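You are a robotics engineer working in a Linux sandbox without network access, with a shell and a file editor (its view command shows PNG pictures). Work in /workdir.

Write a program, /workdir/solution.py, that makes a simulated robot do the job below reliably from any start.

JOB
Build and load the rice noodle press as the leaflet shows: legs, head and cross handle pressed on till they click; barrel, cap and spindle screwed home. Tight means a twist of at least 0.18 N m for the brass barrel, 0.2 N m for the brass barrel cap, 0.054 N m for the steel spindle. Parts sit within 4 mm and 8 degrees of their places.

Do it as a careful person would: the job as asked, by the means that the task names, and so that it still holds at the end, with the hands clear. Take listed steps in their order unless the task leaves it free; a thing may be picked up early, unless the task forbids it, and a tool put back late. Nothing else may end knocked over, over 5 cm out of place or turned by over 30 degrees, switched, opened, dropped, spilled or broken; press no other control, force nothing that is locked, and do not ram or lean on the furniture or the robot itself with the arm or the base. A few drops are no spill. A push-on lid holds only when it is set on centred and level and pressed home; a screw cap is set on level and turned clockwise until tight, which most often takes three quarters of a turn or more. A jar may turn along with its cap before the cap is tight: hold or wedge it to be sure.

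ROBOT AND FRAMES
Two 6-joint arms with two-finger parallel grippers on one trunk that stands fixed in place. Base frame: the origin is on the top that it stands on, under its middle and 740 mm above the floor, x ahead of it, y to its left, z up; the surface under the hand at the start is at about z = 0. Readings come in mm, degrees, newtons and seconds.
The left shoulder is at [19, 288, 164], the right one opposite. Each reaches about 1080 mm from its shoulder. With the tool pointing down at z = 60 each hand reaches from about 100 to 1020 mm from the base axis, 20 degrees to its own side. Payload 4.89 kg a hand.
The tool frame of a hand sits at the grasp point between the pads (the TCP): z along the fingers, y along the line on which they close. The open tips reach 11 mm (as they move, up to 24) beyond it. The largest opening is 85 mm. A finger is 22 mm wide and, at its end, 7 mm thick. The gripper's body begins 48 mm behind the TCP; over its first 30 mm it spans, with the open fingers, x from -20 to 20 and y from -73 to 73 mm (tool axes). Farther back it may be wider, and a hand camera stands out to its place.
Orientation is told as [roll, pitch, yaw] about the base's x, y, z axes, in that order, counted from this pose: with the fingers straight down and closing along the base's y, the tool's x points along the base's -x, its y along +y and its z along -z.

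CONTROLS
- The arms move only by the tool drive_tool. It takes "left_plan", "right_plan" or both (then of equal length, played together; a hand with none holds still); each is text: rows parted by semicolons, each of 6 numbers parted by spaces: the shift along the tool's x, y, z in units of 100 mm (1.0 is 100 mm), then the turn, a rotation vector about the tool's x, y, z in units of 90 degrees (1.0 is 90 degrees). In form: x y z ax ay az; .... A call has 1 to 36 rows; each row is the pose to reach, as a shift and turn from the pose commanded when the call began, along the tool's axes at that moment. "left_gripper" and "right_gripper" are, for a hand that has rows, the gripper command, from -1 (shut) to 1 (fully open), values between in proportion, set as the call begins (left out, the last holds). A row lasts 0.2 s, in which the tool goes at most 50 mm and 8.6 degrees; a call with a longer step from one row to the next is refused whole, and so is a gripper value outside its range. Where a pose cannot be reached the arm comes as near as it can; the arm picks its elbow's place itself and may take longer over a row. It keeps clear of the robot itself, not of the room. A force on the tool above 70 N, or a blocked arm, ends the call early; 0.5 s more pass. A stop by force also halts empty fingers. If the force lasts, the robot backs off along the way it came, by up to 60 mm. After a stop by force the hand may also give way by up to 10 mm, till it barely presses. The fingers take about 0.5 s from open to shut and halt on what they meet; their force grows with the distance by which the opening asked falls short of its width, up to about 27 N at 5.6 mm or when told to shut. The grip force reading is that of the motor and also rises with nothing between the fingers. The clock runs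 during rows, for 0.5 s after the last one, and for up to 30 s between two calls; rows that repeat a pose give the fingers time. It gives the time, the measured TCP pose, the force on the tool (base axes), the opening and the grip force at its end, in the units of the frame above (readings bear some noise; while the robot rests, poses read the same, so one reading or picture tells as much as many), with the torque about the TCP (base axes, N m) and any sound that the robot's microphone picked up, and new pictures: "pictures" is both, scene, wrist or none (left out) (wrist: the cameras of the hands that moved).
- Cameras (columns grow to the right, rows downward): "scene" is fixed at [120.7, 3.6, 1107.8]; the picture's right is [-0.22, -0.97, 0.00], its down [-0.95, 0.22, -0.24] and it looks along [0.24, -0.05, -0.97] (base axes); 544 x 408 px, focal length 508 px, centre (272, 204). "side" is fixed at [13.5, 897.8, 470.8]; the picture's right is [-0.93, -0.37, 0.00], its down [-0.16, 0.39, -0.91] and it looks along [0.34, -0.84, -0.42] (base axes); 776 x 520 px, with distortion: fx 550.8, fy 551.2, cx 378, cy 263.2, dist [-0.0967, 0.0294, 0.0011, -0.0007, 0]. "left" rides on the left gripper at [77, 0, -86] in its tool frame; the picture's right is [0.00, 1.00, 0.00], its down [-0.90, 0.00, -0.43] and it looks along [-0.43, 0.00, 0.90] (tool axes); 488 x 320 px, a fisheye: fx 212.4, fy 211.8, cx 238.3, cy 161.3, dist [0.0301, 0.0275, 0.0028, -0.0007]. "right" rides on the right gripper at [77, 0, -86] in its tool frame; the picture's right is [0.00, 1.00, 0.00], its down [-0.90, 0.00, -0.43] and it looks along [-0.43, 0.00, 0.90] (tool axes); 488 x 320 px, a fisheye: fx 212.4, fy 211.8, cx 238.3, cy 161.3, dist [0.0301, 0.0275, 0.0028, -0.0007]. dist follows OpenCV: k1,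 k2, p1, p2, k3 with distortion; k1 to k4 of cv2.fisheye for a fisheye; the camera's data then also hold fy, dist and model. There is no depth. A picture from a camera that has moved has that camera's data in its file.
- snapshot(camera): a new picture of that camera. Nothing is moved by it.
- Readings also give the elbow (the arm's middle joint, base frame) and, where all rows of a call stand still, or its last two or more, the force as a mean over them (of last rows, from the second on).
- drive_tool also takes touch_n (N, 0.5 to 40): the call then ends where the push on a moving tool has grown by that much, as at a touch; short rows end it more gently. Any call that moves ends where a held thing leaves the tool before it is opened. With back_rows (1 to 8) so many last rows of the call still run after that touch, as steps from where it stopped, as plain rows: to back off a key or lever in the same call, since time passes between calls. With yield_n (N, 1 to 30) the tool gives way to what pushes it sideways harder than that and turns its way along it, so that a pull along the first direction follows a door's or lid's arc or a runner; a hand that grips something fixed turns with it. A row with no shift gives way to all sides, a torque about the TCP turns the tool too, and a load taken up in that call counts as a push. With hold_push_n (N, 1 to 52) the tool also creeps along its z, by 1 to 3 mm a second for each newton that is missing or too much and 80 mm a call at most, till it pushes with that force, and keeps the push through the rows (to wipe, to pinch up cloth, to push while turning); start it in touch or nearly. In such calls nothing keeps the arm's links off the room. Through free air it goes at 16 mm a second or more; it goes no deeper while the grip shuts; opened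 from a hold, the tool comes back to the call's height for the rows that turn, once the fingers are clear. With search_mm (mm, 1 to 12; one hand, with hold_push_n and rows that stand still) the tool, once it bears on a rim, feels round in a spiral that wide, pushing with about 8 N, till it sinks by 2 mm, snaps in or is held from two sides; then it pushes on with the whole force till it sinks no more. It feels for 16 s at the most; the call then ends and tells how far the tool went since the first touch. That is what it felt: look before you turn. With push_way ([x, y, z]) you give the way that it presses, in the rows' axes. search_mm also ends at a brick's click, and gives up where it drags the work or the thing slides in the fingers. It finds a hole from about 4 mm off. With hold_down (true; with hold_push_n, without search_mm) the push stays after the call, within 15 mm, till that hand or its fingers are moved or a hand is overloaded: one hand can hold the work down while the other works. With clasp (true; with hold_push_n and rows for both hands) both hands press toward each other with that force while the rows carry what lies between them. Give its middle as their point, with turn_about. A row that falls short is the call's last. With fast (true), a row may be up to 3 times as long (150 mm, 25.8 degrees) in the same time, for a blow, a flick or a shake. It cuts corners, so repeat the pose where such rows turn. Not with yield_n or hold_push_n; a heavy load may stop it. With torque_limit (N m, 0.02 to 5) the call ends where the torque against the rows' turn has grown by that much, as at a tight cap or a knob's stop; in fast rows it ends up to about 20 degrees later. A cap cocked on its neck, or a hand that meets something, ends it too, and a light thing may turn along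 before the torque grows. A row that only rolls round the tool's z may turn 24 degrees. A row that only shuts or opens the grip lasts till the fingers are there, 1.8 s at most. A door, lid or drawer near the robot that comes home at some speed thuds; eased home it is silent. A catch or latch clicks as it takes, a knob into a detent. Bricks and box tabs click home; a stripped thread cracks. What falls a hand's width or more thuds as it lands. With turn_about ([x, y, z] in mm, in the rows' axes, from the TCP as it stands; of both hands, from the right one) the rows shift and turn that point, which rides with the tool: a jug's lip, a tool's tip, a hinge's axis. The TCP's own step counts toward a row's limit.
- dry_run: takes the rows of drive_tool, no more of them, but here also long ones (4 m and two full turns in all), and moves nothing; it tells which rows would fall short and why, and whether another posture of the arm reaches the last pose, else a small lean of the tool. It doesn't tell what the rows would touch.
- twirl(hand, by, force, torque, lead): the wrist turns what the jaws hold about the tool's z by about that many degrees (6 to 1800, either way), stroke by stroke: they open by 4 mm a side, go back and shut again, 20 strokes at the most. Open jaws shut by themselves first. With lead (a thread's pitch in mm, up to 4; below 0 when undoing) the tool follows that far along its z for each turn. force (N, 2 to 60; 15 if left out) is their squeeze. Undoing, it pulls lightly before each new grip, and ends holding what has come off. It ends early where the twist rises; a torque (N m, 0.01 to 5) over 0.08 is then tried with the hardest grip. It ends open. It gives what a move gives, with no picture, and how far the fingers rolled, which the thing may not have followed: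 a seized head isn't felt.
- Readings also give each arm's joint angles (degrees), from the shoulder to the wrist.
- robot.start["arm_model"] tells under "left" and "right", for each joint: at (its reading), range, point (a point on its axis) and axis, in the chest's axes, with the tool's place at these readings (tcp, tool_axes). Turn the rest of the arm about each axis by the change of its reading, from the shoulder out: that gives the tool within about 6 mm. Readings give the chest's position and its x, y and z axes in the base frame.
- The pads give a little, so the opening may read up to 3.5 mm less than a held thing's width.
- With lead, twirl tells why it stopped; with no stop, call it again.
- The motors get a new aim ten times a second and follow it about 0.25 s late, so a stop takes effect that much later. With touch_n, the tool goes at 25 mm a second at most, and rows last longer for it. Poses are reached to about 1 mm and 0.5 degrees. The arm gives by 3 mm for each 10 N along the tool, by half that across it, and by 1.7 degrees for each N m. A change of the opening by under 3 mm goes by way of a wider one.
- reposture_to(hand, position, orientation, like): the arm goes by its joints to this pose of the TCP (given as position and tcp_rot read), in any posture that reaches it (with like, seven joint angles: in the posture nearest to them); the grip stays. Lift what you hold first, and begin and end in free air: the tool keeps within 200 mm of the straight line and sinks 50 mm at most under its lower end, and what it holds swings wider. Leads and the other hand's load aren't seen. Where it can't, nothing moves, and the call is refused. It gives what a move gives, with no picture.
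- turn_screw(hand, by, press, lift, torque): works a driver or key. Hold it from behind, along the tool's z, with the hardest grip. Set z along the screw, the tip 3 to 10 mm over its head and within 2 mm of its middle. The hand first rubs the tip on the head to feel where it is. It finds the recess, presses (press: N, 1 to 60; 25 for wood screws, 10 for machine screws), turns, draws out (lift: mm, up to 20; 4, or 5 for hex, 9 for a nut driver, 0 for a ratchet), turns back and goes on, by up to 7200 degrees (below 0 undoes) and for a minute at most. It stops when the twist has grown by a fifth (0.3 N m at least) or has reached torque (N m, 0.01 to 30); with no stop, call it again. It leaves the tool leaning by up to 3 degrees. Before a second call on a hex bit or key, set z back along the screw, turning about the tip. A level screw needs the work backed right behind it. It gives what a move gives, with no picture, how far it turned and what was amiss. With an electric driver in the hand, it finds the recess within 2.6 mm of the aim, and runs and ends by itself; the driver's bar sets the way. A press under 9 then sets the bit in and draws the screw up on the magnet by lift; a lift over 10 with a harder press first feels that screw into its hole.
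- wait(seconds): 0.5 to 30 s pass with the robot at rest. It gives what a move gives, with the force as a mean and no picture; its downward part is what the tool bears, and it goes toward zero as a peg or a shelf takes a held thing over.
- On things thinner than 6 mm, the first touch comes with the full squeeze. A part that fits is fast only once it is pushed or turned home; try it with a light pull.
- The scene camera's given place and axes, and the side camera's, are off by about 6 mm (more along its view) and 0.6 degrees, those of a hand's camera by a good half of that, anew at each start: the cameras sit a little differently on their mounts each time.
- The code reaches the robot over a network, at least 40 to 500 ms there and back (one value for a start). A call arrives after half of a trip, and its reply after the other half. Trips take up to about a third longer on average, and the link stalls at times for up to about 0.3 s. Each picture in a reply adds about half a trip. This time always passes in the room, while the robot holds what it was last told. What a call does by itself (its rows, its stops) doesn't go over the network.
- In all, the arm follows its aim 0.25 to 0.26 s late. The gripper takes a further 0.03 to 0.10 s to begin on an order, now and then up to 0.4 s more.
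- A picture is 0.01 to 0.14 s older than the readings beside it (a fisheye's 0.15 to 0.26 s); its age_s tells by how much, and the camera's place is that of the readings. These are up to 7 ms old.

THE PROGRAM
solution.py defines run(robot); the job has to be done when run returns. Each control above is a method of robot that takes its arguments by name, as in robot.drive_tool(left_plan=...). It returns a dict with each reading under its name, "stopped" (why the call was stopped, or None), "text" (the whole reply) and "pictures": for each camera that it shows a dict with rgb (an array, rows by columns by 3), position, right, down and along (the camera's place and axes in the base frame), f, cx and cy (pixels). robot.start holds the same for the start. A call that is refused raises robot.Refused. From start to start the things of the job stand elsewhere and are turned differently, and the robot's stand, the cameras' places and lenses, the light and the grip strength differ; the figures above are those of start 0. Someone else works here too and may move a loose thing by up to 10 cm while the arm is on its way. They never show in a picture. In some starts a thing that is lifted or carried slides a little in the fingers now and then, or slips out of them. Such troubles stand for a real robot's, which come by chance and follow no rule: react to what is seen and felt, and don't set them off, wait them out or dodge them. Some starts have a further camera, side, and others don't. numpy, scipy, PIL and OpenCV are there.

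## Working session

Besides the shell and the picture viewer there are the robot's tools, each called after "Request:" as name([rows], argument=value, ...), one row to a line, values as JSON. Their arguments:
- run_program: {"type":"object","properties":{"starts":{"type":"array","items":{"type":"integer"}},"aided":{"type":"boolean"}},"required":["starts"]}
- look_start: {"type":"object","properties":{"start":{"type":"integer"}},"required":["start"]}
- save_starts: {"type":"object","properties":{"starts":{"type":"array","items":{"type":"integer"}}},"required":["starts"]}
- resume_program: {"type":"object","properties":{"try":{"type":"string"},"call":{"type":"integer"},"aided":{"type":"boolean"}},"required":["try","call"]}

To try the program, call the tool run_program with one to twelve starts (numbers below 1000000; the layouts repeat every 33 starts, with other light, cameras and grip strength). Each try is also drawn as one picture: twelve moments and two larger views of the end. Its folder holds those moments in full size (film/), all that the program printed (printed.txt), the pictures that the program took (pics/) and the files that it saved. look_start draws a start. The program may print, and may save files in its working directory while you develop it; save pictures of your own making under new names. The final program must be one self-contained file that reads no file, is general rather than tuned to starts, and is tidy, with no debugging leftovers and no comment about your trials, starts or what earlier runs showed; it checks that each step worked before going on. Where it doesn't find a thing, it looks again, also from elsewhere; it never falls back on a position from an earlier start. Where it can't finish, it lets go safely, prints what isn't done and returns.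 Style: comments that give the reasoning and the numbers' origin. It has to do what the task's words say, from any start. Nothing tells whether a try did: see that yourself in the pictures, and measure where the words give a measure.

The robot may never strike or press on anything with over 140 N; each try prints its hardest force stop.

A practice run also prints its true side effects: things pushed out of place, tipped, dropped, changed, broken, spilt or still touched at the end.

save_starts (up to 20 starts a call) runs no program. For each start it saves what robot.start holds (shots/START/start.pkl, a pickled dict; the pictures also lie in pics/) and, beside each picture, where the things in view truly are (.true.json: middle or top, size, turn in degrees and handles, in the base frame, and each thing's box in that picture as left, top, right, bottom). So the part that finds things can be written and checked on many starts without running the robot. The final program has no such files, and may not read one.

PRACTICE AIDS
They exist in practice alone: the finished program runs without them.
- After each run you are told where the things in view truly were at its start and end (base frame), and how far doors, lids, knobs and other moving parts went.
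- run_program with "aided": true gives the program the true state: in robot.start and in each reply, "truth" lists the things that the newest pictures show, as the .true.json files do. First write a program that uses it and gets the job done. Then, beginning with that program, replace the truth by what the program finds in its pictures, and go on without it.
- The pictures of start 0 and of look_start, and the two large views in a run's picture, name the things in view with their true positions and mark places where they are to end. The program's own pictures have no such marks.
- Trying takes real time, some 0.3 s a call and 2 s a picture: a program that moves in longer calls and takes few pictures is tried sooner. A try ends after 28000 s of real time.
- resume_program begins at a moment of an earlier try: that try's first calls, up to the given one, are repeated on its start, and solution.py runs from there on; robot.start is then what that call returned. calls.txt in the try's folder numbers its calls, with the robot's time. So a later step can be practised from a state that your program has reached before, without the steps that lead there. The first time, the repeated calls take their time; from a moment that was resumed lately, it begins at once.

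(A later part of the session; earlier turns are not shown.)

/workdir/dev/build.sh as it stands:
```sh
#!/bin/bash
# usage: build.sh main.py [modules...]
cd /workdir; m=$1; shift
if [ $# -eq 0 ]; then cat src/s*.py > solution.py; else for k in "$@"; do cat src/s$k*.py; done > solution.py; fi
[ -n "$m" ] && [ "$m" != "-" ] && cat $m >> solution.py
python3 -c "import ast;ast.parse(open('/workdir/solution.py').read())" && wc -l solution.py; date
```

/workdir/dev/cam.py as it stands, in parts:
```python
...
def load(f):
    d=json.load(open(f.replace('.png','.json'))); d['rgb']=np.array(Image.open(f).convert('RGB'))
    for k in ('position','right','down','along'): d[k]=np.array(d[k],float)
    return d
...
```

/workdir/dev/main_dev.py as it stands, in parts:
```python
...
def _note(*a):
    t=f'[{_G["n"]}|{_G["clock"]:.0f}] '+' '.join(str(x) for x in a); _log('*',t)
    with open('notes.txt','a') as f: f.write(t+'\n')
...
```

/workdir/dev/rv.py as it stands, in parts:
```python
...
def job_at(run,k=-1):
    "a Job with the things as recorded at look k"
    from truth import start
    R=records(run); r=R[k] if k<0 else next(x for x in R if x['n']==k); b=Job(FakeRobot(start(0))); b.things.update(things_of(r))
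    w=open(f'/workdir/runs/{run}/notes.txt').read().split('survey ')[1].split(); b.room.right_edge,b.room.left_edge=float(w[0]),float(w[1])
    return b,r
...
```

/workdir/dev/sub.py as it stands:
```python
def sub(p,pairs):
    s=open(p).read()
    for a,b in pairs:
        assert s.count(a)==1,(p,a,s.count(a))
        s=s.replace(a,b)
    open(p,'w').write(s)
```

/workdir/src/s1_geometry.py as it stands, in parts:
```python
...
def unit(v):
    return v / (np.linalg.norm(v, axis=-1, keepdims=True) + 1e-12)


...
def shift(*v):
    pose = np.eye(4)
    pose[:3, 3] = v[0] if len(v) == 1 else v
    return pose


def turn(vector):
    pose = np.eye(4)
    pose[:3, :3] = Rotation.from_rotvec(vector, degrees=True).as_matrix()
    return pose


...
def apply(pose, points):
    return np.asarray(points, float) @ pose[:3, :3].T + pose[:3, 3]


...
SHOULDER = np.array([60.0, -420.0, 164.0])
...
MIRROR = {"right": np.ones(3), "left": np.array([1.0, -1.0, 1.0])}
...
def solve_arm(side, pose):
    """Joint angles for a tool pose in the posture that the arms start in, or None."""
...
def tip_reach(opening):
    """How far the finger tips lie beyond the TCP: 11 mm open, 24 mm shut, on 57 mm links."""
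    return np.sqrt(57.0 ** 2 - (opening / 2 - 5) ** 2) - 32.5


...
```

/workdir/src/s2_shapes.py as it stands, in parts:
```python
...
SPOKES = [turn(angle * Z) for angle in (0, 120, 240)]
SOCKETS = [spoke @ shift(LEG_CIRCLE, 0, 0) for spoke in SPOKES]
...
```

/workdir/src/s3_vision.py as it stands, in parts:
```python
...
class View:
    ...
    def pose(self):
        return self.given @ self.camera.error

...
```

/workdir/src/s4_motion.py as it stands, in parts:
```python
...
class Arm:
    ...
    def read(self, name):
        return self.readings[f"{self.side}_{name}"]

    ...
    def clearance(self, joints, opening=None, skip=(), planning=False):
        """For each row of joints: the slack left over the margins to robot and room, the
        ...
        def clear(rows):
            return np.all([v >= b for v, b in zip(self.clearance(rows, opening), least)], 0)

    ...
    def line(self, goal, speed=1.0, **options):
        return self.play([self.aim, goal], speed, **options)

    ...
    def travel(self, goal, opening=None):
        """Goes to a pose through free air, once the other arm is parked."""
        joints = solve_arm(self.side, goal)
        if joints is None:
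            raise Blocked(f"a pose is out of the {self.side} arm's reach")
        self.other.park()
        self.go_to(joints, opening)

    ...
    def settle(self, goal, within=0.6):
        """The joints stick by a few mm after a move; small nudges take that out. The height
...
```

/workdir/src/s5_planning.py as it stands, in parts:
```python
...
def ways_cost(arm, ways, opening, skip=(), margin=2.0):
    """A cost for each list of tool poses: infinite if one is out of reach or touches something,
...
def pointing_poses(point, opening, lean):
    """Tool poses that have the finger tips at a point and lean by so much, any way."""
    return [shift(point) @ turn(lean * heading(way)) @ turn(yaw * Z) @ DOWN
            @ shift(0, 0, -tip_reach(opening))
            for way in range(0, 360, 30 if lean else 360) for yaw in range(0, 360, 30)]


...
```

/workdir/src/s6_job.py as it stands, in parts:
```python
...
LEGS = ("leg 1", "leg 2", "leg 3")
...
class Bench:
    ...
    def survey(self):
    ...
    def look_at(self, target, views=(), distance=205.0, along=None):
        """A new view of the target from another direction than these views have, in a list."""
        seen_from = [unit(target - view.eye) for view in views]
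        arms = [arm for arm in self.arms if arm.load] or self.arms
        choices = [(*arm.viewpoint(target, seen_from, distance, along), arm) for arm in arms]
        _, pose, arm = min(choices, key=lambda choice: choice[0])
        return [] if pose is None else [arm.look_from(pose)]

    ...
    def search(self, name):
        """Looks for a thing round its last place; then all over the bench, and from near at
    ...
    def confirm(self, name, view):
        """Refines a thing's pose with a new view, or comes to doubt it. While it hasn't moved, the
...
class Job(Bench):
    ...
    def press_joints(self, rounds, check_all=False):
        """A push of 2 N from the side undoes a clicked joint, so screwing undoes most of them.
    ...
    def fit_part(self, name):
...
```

```bash
cd /workdir; cat > /tmp/hz2.py <<'EOF'
import sys,re,pickle,numpy as np
def recs(run):
    with open(f'/workdir/runs/{run}/views.pkl','rb') as f:
        while True:
            try: yield pickle.load(f)
            except EOFError: return
for run in sys.argv[1:]:
    cnt={}; c=0
    for l in open(f'/workdir/runs/{run}/log.txt'):
        if l[0]=='#':
            m=re.search(r"heard: ([^'\"]*)",l)
            if m:
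                w=[x.strip() for x in m.group(1).split(',')]; c+=w.count('snap')-w.count('pop')
            cnt[int(l[1:].split()[0])]=c
    print(run); last=None
    for r in recs(run):
        t=r['truth']
        legs=[x for x in t if x['name']=='steel leg']
        head=[x for x in t if x['name']=='three-armed press head']
        base=[x for x in t if x['name']=='noodle press base']
        if head and 80<head[0]['centre'][2]<90:
            f=lambda x:f"{x['centre'][0]:.0f},{x['centre'][1]:.0f},{x['centre'][2]:.0f} z{x['foot_top_z'][0]:.0f}-{x['foot_top_z'][1]:.0f} t{x['tilt']} y{x['yaw']:.0f}"
            s=f"{cnt.get(r['n'])}: "+' | '.join(f(x) for x in legs+head)+(f" B y{base[0]['yaw']:.0f}" if base else '')
            if s!=last: print(f"  #{r['n']} {s}")
            last=s
EOF
python3 /tmp/hz2.py 035_start47 035_start69; grep -h TRIAL runs/031*/notes.txt | cut -c1-260 | head -50
```

```text
035_start47
  #129 2: 354,21,47 z11-83 t0 y-120 | 246,-41,47 z11-83 t0 y-135 | 246,84,47 z11-83 t0 y-104 | 273,37,85 z73-96 t0 y30 B y-90
  #140 4: 354,21,47 z11-83 t0 y-120 | 246,-41,47 z11-83 t0 y-135 | 246,84,47 z11-83 t0 y-104 | 273,37,85 z73-96 t0 y30 B y-90
  #228 1: 353,19,47 z11-83 t0 y-122 | 244,-41,47 z11-83 t0 y-137 | 246,84,47 z11-83 t0 y-106 | 273,36,85 z73-96 t0 y28 B y-91
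  #281 2: 353,19,47 z11-83 t0 y-122 | 244,-41,47 z11-83 t0 y-137 | 246,84,47 z11-83 t0 y-106 | 273,36,85 z73-96 t0 y28 B y-91
  #499 0: 353,20,48 z12-84 t1 y-119 | 244,-41,48 z12-84 t0 y-136 | 246,83,48 z12-84 t1 y-107 | 272,36,86 z74-97 t0 y29 B y-91
  #509 4: 353,19,47 z11-83 t0 y-119 | 244,-41,47 z11-83 t0 y-137 | 246,84,47 z11-83 t0 y-107 | 272,36,85 z73-96 t0 y29 B y-91
  #582 1: 353,19,47 z11-83 t0 y-120 | 244,-41,47 z11-83 t0 y-137 | 246,84,47 z11-83 t0 y-107 | 273,36,85 z73-96 t0 y28 B y-91
  #632 1: 353,19,47 z11-83 t0 y-120 | 244,-41,47 z11-83 t0 y-137 | 247,84,47 z11-83 t0 y-107 | 273,36,85 z73-96 t0 y28 B y-91
  #651 2: 353,19,47 z11-83 t0 y-120 | 244,-41,47 z11-83 t0 y-137 | 247,84,47 z11-83 t0 y-107 | 273,36,85 z73-96 t0 y28 B y-91
035_start69
  #159 1: 217,12,47 z11-83 t0 y-158 | 201,136,47 z11-83 t0 y-143 | 316,87,47 z11-83 t0 y-113 | 234,93,86 z74-97 t0 y37 B y-83
  #193 4: 217,12,47 z11-83 t0 y-158 | 201,136,47 z11-83 t0 y-143 | 316,87,47 z11-83 t0 y-113 | 234,93,85 z73-96 t0 y37 B y-83
  #229 1: 217,12,47 z11-83 t0 y-158 | 201,136,47 z11-83 t0 y-143 | 316,88,47 z11-83 t0 y-113 | 234,93,85 z73-96 t0 y37 B y-83
  #232 3: 217,12,47 z11-83 t0 y-158 | 201,136,47 z11-83 t0 y-143 | 316,88,47 z11-83 t0 y-113 | 234,93,85 z73-96 t0 y37 B y-83
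  #237 2: 217,12,47 z11-83 t0 y-158 | 201,136,47 z11-83 t0 y-143 | 316,88,47 z11-83 t0 y-112 | 234,94,85 z73-96 t0 y37 B y-83
  #240 2: 217,12,47 z11-83 t0 y-158 | 202,136,47 z11-83 t0 y-142 | 316,88,47 z11-83 t0 y-112 | 234,93,85 z73-96 t0 y37 B y-83
  #248 1: 217,12,47 z11-83 t0 y-158 | 201,136,47 z11-83 t0 y-142 | 316,88,47 z11-83 t0 y-112 | 234,92,85 z73-96 t0 y37 B y-83
  #300 0: 217,12,48 z12-84 t0 y-157 | 201,136,48 z12-84 t1 y-143 | 316,87,48 z12-84 t1 y-113 | 234,93,86 z74-97 t0 y37 B y-83
  #318 4: 216,12,47 z11-83 t0 y-157 | 202,136,47 z11-83 t0 y-144 | 316,87,47 z11-83 t0 y-113 | 234,93,85 z73-96 t0 y36 B y-83
  #414 0: 217,12,48 z12-84 t1 y-153 | 201,136,48 z12-84 t1 y-144 | 316,87,48 z12-84 t1 y-109 | 234,93,86 z74-97 t0 y37 B y-84
  #426 4: 216,13,47 z11-83 t0 y-153 | 202,136,47 z11-83 t0 y-144 | 316,87,47 z11-83 t0 y-109 | 234,93,85 z73-96 t0 y37 B y-84
  #495 3: 216,13,47 z11-83 t0 y-153 | 202,137,47 z11-83 t0 y-145 | 316,87,47 z11-83 t0 y-109 | 234,93,85 z73-96 t0 y36 B y-84
  #515 4: 216,13,47 z11-83 t0 y-153 | 202,137,47 z11-83 t0 y-145 | 316,87,47 z11-83 t0 y-109 | 234,93,85 z73-96 t0 y36 B y-84
  #533 3: 216,13,47 z11-83 t0 y-153 | 202,137,47 z11-83 t0 y-145 | 316,87,47 z11-83 t0 y-109 | 234,93,85 z73-96 t0 y36 B y-84
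[309|578] TRIAL twist[] T(+@5/1 ~+)=2 L(-@3/0 +@5/1)(+)(~-)=2 counter(+ r)()=3 lift(g u@-2 u@-4 u@-5 u@-6 d--- r)=0 L(+ ~-)(+)(+)=2
[424|766] TRIAL twist[--] T()=0 L(+)(+)(+)=3 TH(--@28/6 ~++)=3 LH(~-)()(-@3/2 +@6/1)=2 S(++)()()=4
[509|907] TRIAL twist[----] TH(++@8/0 +@13/4)=3 L()()()=3 lift(g-- u@-5 u@-5 u@-5 u@-6 d++- r)=2 L(+)(- +@2/1)()=3
[581|1027] TRIAL twist[---] L(+)(+)(+)=3 T()=3 S(+)()()=4
[675|1186] TRIAL twist[----] T(+@5/0 ~+)=2 L()()(+)=3 counter(--- r)(++)=2 lift(g+ u@-3 u---@-5 u@-6 u@-5 d r++)=2 L(- +@2/1)(+)()=3
[252|448] TRIAL twist[+-] L(+)(+@0/1 ~-)(+@4/1)=2 T(+)=3 S(+@5/1)()()=4
[342|598] TRIAL twist[----] T()=0 L(+)(+)(+)=3 counter( r)()=3 lift(g-- u@-6 u-@-5 u@-6 u@-6 d+ r-)=0 L(+)(+)(+)=3
[458|784] TRIAL twist[---] T()=0 L(+)(+)(+@4/1)=3 TH(---@23/5 ~++)=2 LH()(+)(- +@4/1)=3 S(+@4/1)()()=4
[542|922] TRIAL twist[----] TH(++@8/2 --@21/6 ~+)=1 L(+)()(+)=3 lift(g-- u@-6 u@-7 u@-5 u@-6 d- r+)=1 L()(+)(+)=3
[615|1042] TRIAL twist[---] L(+ -@2/1 +@5/2)(+ -@2/1 +@5/3 ~-)(+@3/1)=2 T(+)=3 S(+@8/1)()()=4
[713|1202] TRIAL twist[----] T()=0 L(+)(+)(+)=3 counter(--- r+)(++)=3 lift(g- u@-5 u@-6 u-@-5 u@-6 d-+ r+)=2 L()(+)()=3
[270|527] TRIAL twist[] TH(+@6/1 -+@10/1 -@22/7 ~++)=2 L(~-)()(+@5/1)=2 lift(g u@-4 u@-5 u@-6 u@-6 d-- r+)=1 L()(+)(+)=3
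[343|657] TRIAL twist[---] L(+@3/1)(+@3/1)(+)=3 T()=3 S(+)()()=4
[446|836] TRIAL twist[----] T()=0 L(+@4/1)(+@2/0 ~-)(+)=2 counter(- r+)(+@5/1)=3 lift(g u@-6 u---@-6 u@-6 u@-6 d+ r)=1 L(+)(-@2/1 +@6/1)(+)=3
[573|1066] TRIAL twist[---] T()=0 L(+)(+@4/1 ~-)(+)=2 TH(+ ---@22/5 ~++)=2 LH()(+@3/1 ~-)(~-)=1 S(+)()()=2 lift(g-- u+@-6 u@-7 u@-5 u@-6 d++ r)=3
[657|1213] TRIAL twist[---] TH(++@8/2 --@12/1 +@18/3 ~++-)=2 L()(~-)(+)=2 lift(g+ u---@-5 u@-5 u@-6 u@-6 d+ r+)=2 L()(+)(~-)=2
[256|466] TRIAL twist[] L(+)(+)(+ -@2/1 +@3/1 ~-)=2 T(+- +@5/0)=3 S(+)()()=4
[362|636] TRIAL twist[----] T()=0 L(+@1/1)(+ -@4/2 +@5/1)(+)=3 counter(-- r+)(- +@3/0 +@4/1 ~-)=2 lift(g u--@-4 u@-4 u@-6 u@-5 d+ r)=1 L(+)(+)(- +@3/1)=3
[503|864] TRIAL twist[---] T()=0 L(+ ~-)(+@3/1)(+)=2 TH(+ ---@18/5 +@25/6)=1 LH(+@3/1)(+)(~-)=2 S(+)()()=3 lift(g u@-2 u@-7 u-@-5 u@-6 d+ r)=3
[589|1003] TRIAL twist[---] TH(+@5/1 -@15/6 ~++)=2 L(~-)()(+)=2 lift(g--+ u+@-3 u@-7 u@-6 u@-6 d-+ r-+)=2 L()(+)(~-)=2
[714|1210] TRIAL twist[+---] L(+)(+@5/2)(+)=3 T(--@7/3 ~+)=2 S(+)()()=3 counter( r)()=3 L()(+)()=4
[298|511] TRIAL twist[] T()=0 L(+@4/1 ~-)(+)(+@3/1)=2 counter(- r)(++)=3 lift(g u-@-5 u@-4 u-@-6 u@-6 d- r+++)=3 L(- +@3/1)(~-)(-)=1
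[438|733] TRIAL twist[++---] T()=0 L(+ -@2/1 +@5/3)(+@4/0)(+@1/1)=3 TH(--@10/4 -@16/5 ~++)=2 LH(- +@5/2)()(+ -@3/2 +@6/2 ~-)=2 S(+)()()=3 lift(g u@-2 u@-8 u---@-6 u@-5 d+ r)=1
[523|869] TRIAL twist[-] TH(+@7/1 -@14/3 ~+)=1 L()(+ --@3/1 +@6/1)(+ ~-)=1 lift(g++- u-@-3 u@-5 u@-6 u@-6 d- r+)=1 L(~-)(+ ~-)(+)=1
[598|990] TRIAL twist[++---] L(+@4/1)(+ -@3/1 ~+)(+ -@2/1 +@6/0)=3 T()=3 S(+)()()=4
[704|1159] TRIAL twist[----] T()=0 L(+@6/1 ~-)(+)(+ ~-)=1 counter(++ r)()=3 lift(g u---@-4 u@-6 u@-6 u@-7 d r)=0 L(+ -@3/0 +@6/2)(+ ~-)(+ -@3/0 +@5/1)=2
```

```bash
cd /workdir
grep -n '"head"\|"leg"\|"handle"' -A3 src/s2_shapes.py | head -60; grep -n "def tip_reach" -A8 src/s*.py; grep -n "def hand_spheres" -A32 src/s*.py
```

```text
114:    "leg": [Lathe("pale", [(0, 0), (5.7, 0), (5.7, 10), (8.5, 10), (8.5, 62.6), (4.2, 62.6),
115-                           (4.2, 72), (0, 72)])],
116-    "dish": [Lathe("pale", [(0, 0), (35.5, 0), (47.4, 18.6), (35, 1.9), (0, 1.9)], bevel=0)],
117:    "head": [Lathe("green", [(20.3, 0), (30, 0), (30, 23), (26.4, 23), (26.4, 7), (20.3, 7)], bevel=1)]
118-    + [tube("green", 4.9, 11.7, 3, 9, socket) for socket in SOCKETS]
119-    + [Block("green", (29, -7.7, 3.5), (63, 7.7, 8.7), spoke) for spoke in SPOKES],
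120-    "disc": [rod("brass", 25.1, 0, 6, bevel=0.8)],
--
128:    "handle": [Lathe("brass", [(4.5, 0), (10.9, 0), (10.9, 15.6), (0, 15.6), (0, 10), (4.5, 10)], bevel=1.5)]
129-    + [Lathe("brown", [(0, 10), (4.5, 10), (4.5, 17), (6.6, 22), (6.6, 55), (0, 55)],
130-             shift(0, 0, 9) @ turn(way * Y), 2) for way in (-90, 90)],
131-    "left board": [Block("board", (-130.2, -150.2, 1.5), (130.2, 150.2, 12), bevel=1.5)]
src/s1_geometry.py:190:def tip_reach(opening):
src/s1_geometry.py-191-    """How far the finger tips lie beyond the TCP: 11 mm open, 24 mm shut, on 57 mm links."""
src/s1_geometry.py-192-    return np.sqrt(57.0 ** 2 - (opening / 2 - 5) ** 2) - 32.5
src/s1_geometry.py-193-
src/s1_geometry.py-194-
src/s1_geometry.py-195-def hand_spheres(opening):
src/s1_geometry.py-196-    """The gripper and its camera as spheres (x, y, z, radius) in the tool frame."""
src/s1_geometry.py-197-    tip, half = tip_reach(opening), opening / 2
src/s1_geometry.py-198-    spheres = [(0, 0, -100, 40), (80, 0, -100, 21), (55, 0, -115, 12)]
src/s1_geometry.py:195:def hand_spheres(opening):
src/s1_geometry.py-196-    """The gripper and its camera as spheres (x, y, z, radius) in the tool frame."""
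src/s1_geometry.py-197-    tip, half = tip_reach(opening), opening / 2
src/s1_geometry.py-198-    spheres = [(0, 0, -100, 40), (80, 0, -100, 21), (55, 0, -115, 12)]
src/s1_geometry.py-199-    for sign in (-1, 1):
src/s1_geometry.py-200-        spheres += [(x, sign * (half + 3.5), tip - back, 3.5)
src/s1_geometry.py-201-                    for x in (-7.5, 0, 7.5) for back in (3.5, 10, 17, 24, 31)]
src/s1_geometry.py-202-        spheres += [(x, sign * (half + 8), tip - 40, 9) for x in (-5, 5)]
src/s1_geometry.py-203-        spheres += [(x, sign * (half + 12), tip - 54, 14) for x in (-5, 5)]
src/s1_geometry.py-204-        spheres += [(0, sign * (0.6 * half + 28), tip - 72, 20), (0, sign * 22, -72, 24),
src/s1_geometry.py-205-                    (8, sign * 12, -65, 14)]
src/s1_geometry.py-206-    return np.array(spheres, float)
src/s1_geometry.py-207-
src/s1_geometry.py-208-
src/s1_geometry.py-209-def link_spheres(links):
src/s1_geometry.py-210-    """Capsules as rows of spheres: centres (poses, spheres, 3) and radii."""
src/s1_geometry.py-211-    centres, radii = [], []
src/s1_geometry.py-212-    for start, end, radius in links:
src/s1_geometry.py-213-        count = int(np.linalg.norm(end[0] - start[0]) / radius) + 2
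src/s1_geometry.py-214-        centres.append(start[:, None] + (end - start)[:, None] * np.linspace(0, 1, count)[:, None])
src/s1_geometry.py-215-        radii += [radius] * count
src/s1_geometry.py-216-    return np.concatenate(centres, 1), np.array(radii, float)
src/s1_geometry.py-217-
src/s1_geometry.py-218-
src/s1_geometry.py-219-def capsule_distance(points, start, end, radius):
src/s1_geometry.py-220-    run, offset = end - start, points - start
src/s1_geometry.py-221-    share = np.clip((offset * run).sum(-1) / ((run * run).sum(-1) + 1e-9), 0, 1)
src/s1_geometry.py-222-    return np.linalg.norm(offset - share[..., None] * run, axis=-1) - radius
src/s1_geometry.py-223-
src/s1_geometry.py-224-
src/s1_geometry.py-225-def box_distance(points, low, high):
src/s1_geometry.py-226-    over = np.maximum(low - points, points - high)
src/s1_geometry.py-227-    return np.linalg.norm(np.maximum(over, 0), axis=-1) + np.minimum(over.max(-1), 0)
```

```bash
cd /workdir; cat dev/rv.py; python3 - <<'EOF'
import pickle,numpy as np
from PIL import Image
f=open('/workdir/runs/035_start47/views.pkl','rb'); ims=[]
while True:
    try: r=pickle.load(f)
    except EOFError: break
    if r['n'] in (129,159,228,499,582): ims.append(r['pic']['rgb'])
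w=np.hstack([i[20:260,120:360] for i in ims[:4]])
Image.fromarray(w).resize((w.shape[1]*2-200,int(w.shape[0]*2*(w.shape[1]*2-200)/(w.shape[1]*2))),Image.LANCZOS).save('/tmp/a.png')
EOF
```

```text
# load the looks of a run (views.pkl) for offline replays
import sys,glob,pickle,time,os
exec(open('/workdir/dev/ds.py').read().replace("s[123]*","s[123456]*"))
def records(run):
    out=[]
    with open(glob.glob(f'/workdir/runs/{run}/views.pkl')[0],'rb') as f:
        while True:
            try: out.append(pickle.load(f))
            except EOFError: return out
def view_of(r,cam=None):
    if cam is None: cam=Camera(); cam.error=r['error']; cam.table=r['table']
    v=View(r['pic'],cam,np.zeros((1,4))+[0,0,5000,1]); v.robot_depth=r['depth'].astype(np.float32); v.n=r['n']; v.rec=r; return v
def things_of(r): return {n:Thing(k,p) for n,(k,p) in r['things'].items()}
class FakeRobot:
    def __init__(s,st): s.start=st
def bench_for(run,count=None):
    from truth import start
    R=records(run); b=Job(FakeRobot(start(0))); cams={a.side:a.camera for a in b.arms}
    R0=[r for r in R if not r['things']]
    views=[view_of(r,cams[r['side']]) for r in R0]; b.sweep=lambda *a:views
    b.truth=[t for r in R0 for t in r['truth'] if t['name'] in NAME]
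    return b,views,R
def err(th,truth):
    c=[t for t in truth if NAME.get(t['name'])==th.kind]
    if not c: return np.full(3,np.nan)
    cen=lambda t:np.array(t['centre'])-(18*heading(t['yaw']+90) if th.kind=='head' else 0)
    return min((th.centre-cen(t) for t in c),key=np.linalg.norm)
sys.path.insert(0,'/workdir')
def job_at(run,k=-1):
    "a Job with the things as recorded at look k"
    from truth import start
    R=records(run); r=R[k] if k<0 else next(x for x in R if x['n']==k); b=Job(FakeRobot(start(0))); b.things.update(things_of(r))
    w=open(f'/workdir/runs/{run}/notes.txt').read().split('survey ')[1].split(); b.room.right_edge,b.room.left_edge=float(w[0]),float(w[1])
    return b,r
np.set_printoptions(precision=1,suppress=True,linewidth=170)
```

View /tmp/a.png

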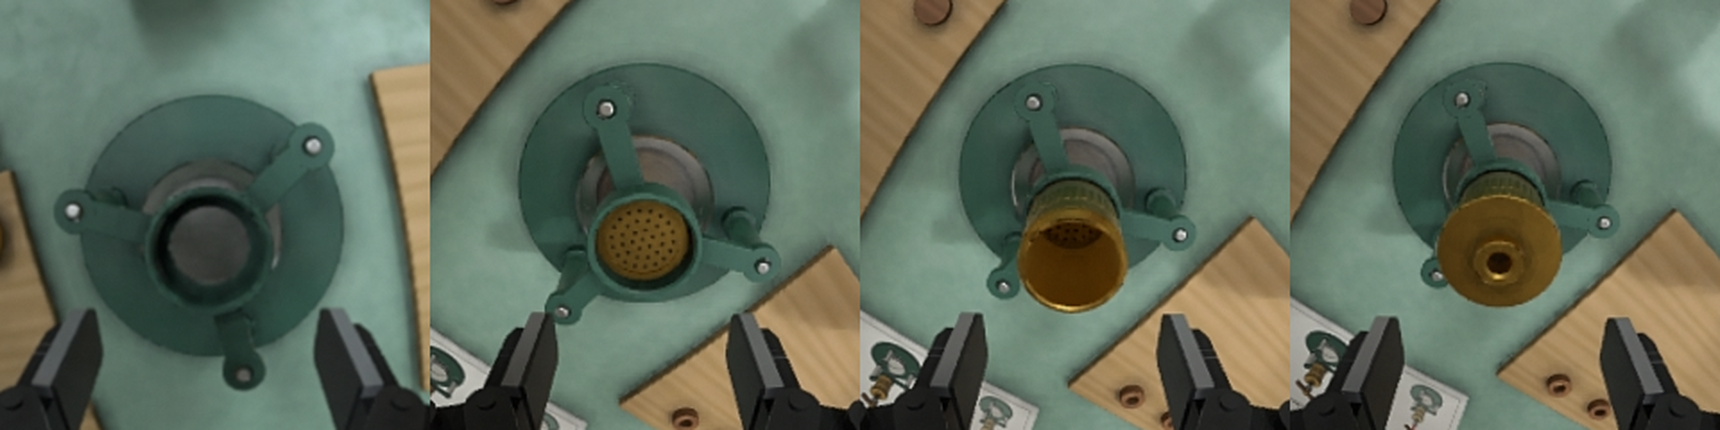

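```bash
cd /workdir; grep -n "^SOCKETS\|^SPOKES" -A1 src/s2_shapes.py; cat > dev/main_click3.py <<'EOF'


# ---- click experiment 3: finished press, three ways of pressing, side nudges
def _since(b): return _G['snd'][b:]
def _choose(s,tools_for,opening,leans):
    choices=[]
    for arm in s.arms:
        for lean in leans:
            tools=tools_for(lean)
            ways=[[shift(0,0,4+lean/4)@t,shift(0,0,15)@t@shift(0,0,-35)] for t in tools]
            costs=ways_cost(arm,ways,opening)+lean
            for k in np.flatnonzero(np.isfinite(costs)):
                choices.append((costs[k]+np.abs(solve_arm(arm.side,ways[k][1])-arm.joints).max()/4,arm,ways[k],lean))
            if np.isfinite(costs).any(): break
    return min(choices,key=lambda c:c[0])[1:] if choices else (None,(None,None),None)
def _press(s,point,force,kind):
    opening=44 if kind=='O' else 0
    def tools_for(lean):
        tools=pointing_poses(point,opening,lean)
        if kind=='E' and lean: tools=[t@shift(np.sign(np.round(t[2,:3],3))*(9,5,0)) for t in tools]
        if kind=='O': tools=[t@shift(0,sg*25.5,0) for t in tools for sg in (-1,1)]
        return tools
    arm,(near,away),lean=_choose(s,tools_for,opening,(0,12,24,36))
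    if arm is None: return 'X'
    b=len(_G['snd'])
    try: arm.travel(away,opening)
    except Blocked: return 'B'
    arm.line(near,0.3)
    if kind!='F': arm.settle(near,1.2)
    inward=unit((SHOULDER*MIRROR[arm.side]-point)*(X+Y))
    arm.line(shift(14*(0.17*inward-Z))@near,0.02,touch_n=force); a=_since(b); b=len(_G['snd'])
    arm.line(away,0.3)
    return (a+('~'+_since(b) if _since(b) else '') or '.')+("'" if lean else '')
def _nudge(s,how,force,rng):
    base=s.things['base'].pose
    for k in rng.permutation(3):
        frame=base@SOCKETS[k]; eye=apply(frame,(0,0,76)); out=unit((eye-base[:3,3])*(X+Y))
        way=-np.cross(Z,out) if how=='t' else np.cross(Z,out) if how=='c' else -out
        arm,(near,away),lean=_choose(s,lambda lean:pointing_poses(eye-29*way-(4+lean/4)*Z,0,lean),0,(0,12))
        if arm is None: continue
        arm.travel(away,0); arm.line(near,0.3); b=len(_G['snd'])
        r=arm.line(shift(18*way)@near,0.025,touch_n=force); a=_since(b); b=len(_G['snd'])
        arm.line(near,0.05,rest=0); arm.line(away,0.3)
        return f'{how}{force}[{a}~{_since(b)}]'+('' if r['stopped'] else 'free')
    return 'X'
def _build(s):
    s.survey()
    for name in (*LEGS,'head','disc','barrel','cap','spindle','handle'):
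        s.fit_part(name)
        if name in ('head','barrel','spindle'): s.press_joints(1)
    rng=np.random.default_rng(int(s.things['base'].pose[0,3]*100)); t0=_G['clock']
    for trial in range(40):
        view=next(a for a in s.arms if not a.parked)
        spots=[apply(s.things[n].pose,(0,0,72)) for n in LEGS]+[apply(s.things['head'].pose@k,(50,0,8.7)) for k in SPOKES[::-1]]
        kind='FEO'[(trial+int(t0))%3]
        out=f'{kind} from {s.readings["clicked"]}'
        if trial:
            out+=' '+_nudge(s,rng.choice(['t','c','r']),rng.choice([2,4,7]),rng)
            s.readings['clicked']=max(1,s.readings['clicked']); out+=f'={s.readings["clicked"]}:'
        for k,spot in enumerate(spots*2):
            s.readings['clicked']=min(5,s.readings['clicked'])
            if s.readings['clicked']==5: break
            out+=' '+_press(s,spot,7 if k>5 else 4.5,kind if k%6<3 else 'F')
        out+=f' ={s.readings["clicked"]}'
        if s.readings['clicked']==5 and rng.random()<0.4:
            out+=' check '+' '.join(_press(s,p,4.5,kind) for p in spots[:3])+f' ={s.readings["clicked"]}'
        _note('TRIAL',out)
        if trial%2==1:
            old=s.things['base'].pose
            for v in s.look_at(s.things['base'].centre,distance=330): s.confirm('base',v)
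            s.doubted.clear()
        if _G['clock']>t0+1000: break
Job.build=_build
EOF
cat dev/main_dev.py dev/main_click3.py > /tmp/main.py; dev/build.sh /tmp/main.py
cat > /tmp/t.py <<'EOF'
exec(open('/workdir/dev/rv.py').read())
_G={'snd':''}
src=open('/workdir/dev/main_click3.py').read().split('def _build')[0]; exec(src)
b,r=job_at('035_start47')
b.things['handle'].pose=b.things['base'].pose@turn(90*Z)@shift(0,0,201)
base=b.things['base'].pose
for n in LEGS:
    point=apply(b.things[n].pose,(0,0,72))
    for kind in 'FEO':
        opening=44 if kind=='O' else 0
        def tools_for(lean):
            tools=pointing_poses(point,opening,lean)
            if kind=='E' and lean: tools=[t@shift(np.sign(np.round(t[2,:3],3))*(9,5,0)) for t in tools]
            if kind=='O': tools=[t@shift(0,sg*25.5,0) for t in tools for sg in (-1,1)]
            return tools
        t0=time.time(); arm,(near,away),lean=_choose(b,tools_for,opening,(0,12,24,36))
        corners=apply(near,[(x,y,tip_reach(opening)) for x in (-11,11) for y in (-7,7)])
        print(n,kind,arm.side,lean,corners[corners[:,2].argmin()]-point,'%.1f'%(time.time()-t0))
for k in range(3):
    frame=base@SOCKETS[k]; eye=apply(frame,(0,0,76)); out=unit((eye-base[:3,3])*(X+Y))
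    for way in (-np.cross(Z,out),np.cross(Z,out),-out):
        arm,(near,away),lean=_choose(b,lambda lean:pointing_poses(eye-29*way-(4+lean/4)*Z,0,lean),0,(0,12)); print(k,arm and arm.side,lean)
EOF
python3 /tmp/t.py
```

```text
106:SPOKES = [turn(angle * Z) for angle in (0, 120, 240)]
107:SOCKETS = [spoke @ shift(LEG_CIRCLE, 0, 0) for spoke in SPOKES]
108-HOLDERS = [shift(90, y, 0) for y in (-90, -20, 50)]
2301 solution.py
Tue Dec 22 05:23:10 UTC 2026
leg 1 F left 0 [  6.  -11.6   4. ] 0.1
leg 1 E left 0 [  6.  -11.6   4. ] 0.1
leg 1 O left 0 [ -6.7 -33.6   4. ] 0.1
leg 2 F left 12 [  6.  -11.3   4.6] 0.8
leg 2 E right 24 [10.4  3.9  9.2] 1.5
leg 2 O right 12 [  6.4 -33.    0.2] 1.2
leg 3 F left 12 [11.3 -6.   4.6] 0.5
leg 3 E left 24 [ 1.8 -7.   9.2] 1.2
leg 3 O left 12 [ 10.6 -31.9   0. ] 1.0
0 left 0
0 left 0
0 left 0
1 right 0
1 left 12
1 left 0
2 left 12
2 right 0
2 left 0
```

```bash
cd /workdir; cat >> /tmp/t.py <<'EOF'
point=apply(b.things['leg 2'].pose,(0,0,72))
for opening in (0,30,44,60):
  for arm in b.arms:
    tools=[t@shift(0,sg*(opening/2+3.5),0) for t in pointing_poses(point,opening,0) for sg in (-1,1)]
    o=[]
    for t in tools:
        w=[shift(0,0,4)@t,shift(0,0,50)@t]; j=[solve_arm(arm.side,p) for p in w]
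        if any(x is None for x in j): o.append('x'); continue
        sl,th,_=arm.clearance(np.array(j),opening,planning=True); o.append('%.0f/%.0f%s'%(th[0],th[1],'' if sl.min()>1 else '!'))
    print(opening,arm.side,' '.join(o))
EOF
python3 /tmp/t.py | tail -8
```

```text
0 left -12/-13 -19/-19 -12/-13 -19/-16 -13/-1 -18/-1 -14/8 -16/7 x x -18/-8 -13/-5 -19/-19 -12/-13 -19/-16 -12/-13 -26/-1 -25/-1 -16/7 -14/8 -14/7 -16/7 -13/-5 -18/-8
0 right -12/-13 -19/-19 -12/-13 -19/-16 -13/-1 -18/-1 -14/8 -16/7 -16/7 -14/7 -18/-8 -13/-5 -19/-19 -12/-13 -19/-16 -12/-13 -26/-1 -25/-1 -16/7 -14/8 -14/7 -16/7 -13/-5 -18/-8
30 left 2/-8 -32/-16 2/-9 -33/-13 -1/-1 -25/1 -7/7 -15/7 x x -25/-17 -1/-2 -32/-16 2/-8 -33/-13 2/-9 -25/1 -16/-1 -15/7 -10/7 -7/7 -16/3 -1/-2 -25/-17
30 right 2/-8 -32/-16 2/-9 -33/-13 -1/-1 -25/1 -7/7 -15/7 -16/3 -7/7 -25/-17 -1/-2 -32/-16 2/-8 -33/-13 2/-9 -25/1 -16/-1 -15/7 -10/7 -7/7 -16/3 -1/-2 -25/-17
44 left 4/-6 -38/-16 4/-7 -38/-12 4/-1 -25/-1 -4/8 -13/6 -17/-3 x -29/-23 4/-0 -38/-16 4/-6 -38/-12 4/-7 -25/-1 -12/-1 -13/6 -14/8 -3/7 -17/-3 4/-0 -29/-23
44 right 4/-6 -38/-16 4/-7 -38/-12 4/-1 -25/-1 -4/8 -13/6 -17/-3 -3/7 -29/-23 4/-0 -38/-16 4/-6 -38/-12 4/-7 -25/-1 -12/-1 -13/6 -14/8 -3/7 -17/-3 4/-0 -29/-23
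60 left 4/-3 -44/-16 4/-4 -41/-10 4/1 -24/-3 -1/7 -9/4 -17/-4 x -34/-26 4/1 -44/-16 4/-3 -41/-11 4/-4 -24/-3 -4/1 -9/4 -17/7 3/7 -17/-4 4/1 -34/-26
60 right 4/-3 -44/-16 4/-4 -41/-10 4/1 -24/-3 -1/7 -9/4 -17/-4 3/7 -34/-26 4/1 -44/-16 4/-3 -41/-11 4/-4 -24/-3 -4/1 -9/4 -17/7 3/7 -17/-4 4/1 -34/-26
```

```bash
cd /workdir; python3 - <<'EOF'
exec(open('/workdir/dev/sub.py').read())
sub('/workdir/dev/main_click3.py',[("            costs=ways_cost(arm,ways,opening)+lean\n","            if opening: ways=[[w[0],shift(35*Z+25*unit((w[0][:3,3]-s.things['base'].centre)*(X+Y)))@w[0]] for w in ways]\n            costs=ways_cost(arm,ways,opening)+lean\n")])
EOF
python3 /tmp/t.py | head -9; cat dev/main_dev.py dev/main_click3.py > /tmp/main.py; dev/build.sh /tmp/main.py
```

```text
leg 1 F left 0 [  6.  -11.6   4. ] 0.1
leg 1 E left 0 [  6.  -11.6   4. ] 0.1
leg 1 O left 0 [ -6.7 -33.6   4. ] 0.1
leg 2 F left 12 [  6.  -11.3   4.6] 0.7
leg 2 E right 24 [10.4  3.9  9.2] 1.2
leg 2 O left 0 [ 11.  -32.5   4. ] 0.1
leg 3 F left 12 [11.3 -6.   4.6] 0.7
leg 3 E left 24 [ 1.8 -7.   9.2] 1.2
leg 3 O right 0 [ 25.8 -22.6   4. ] 0.1
2302 solution.py
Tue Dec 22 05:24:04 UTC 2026
```

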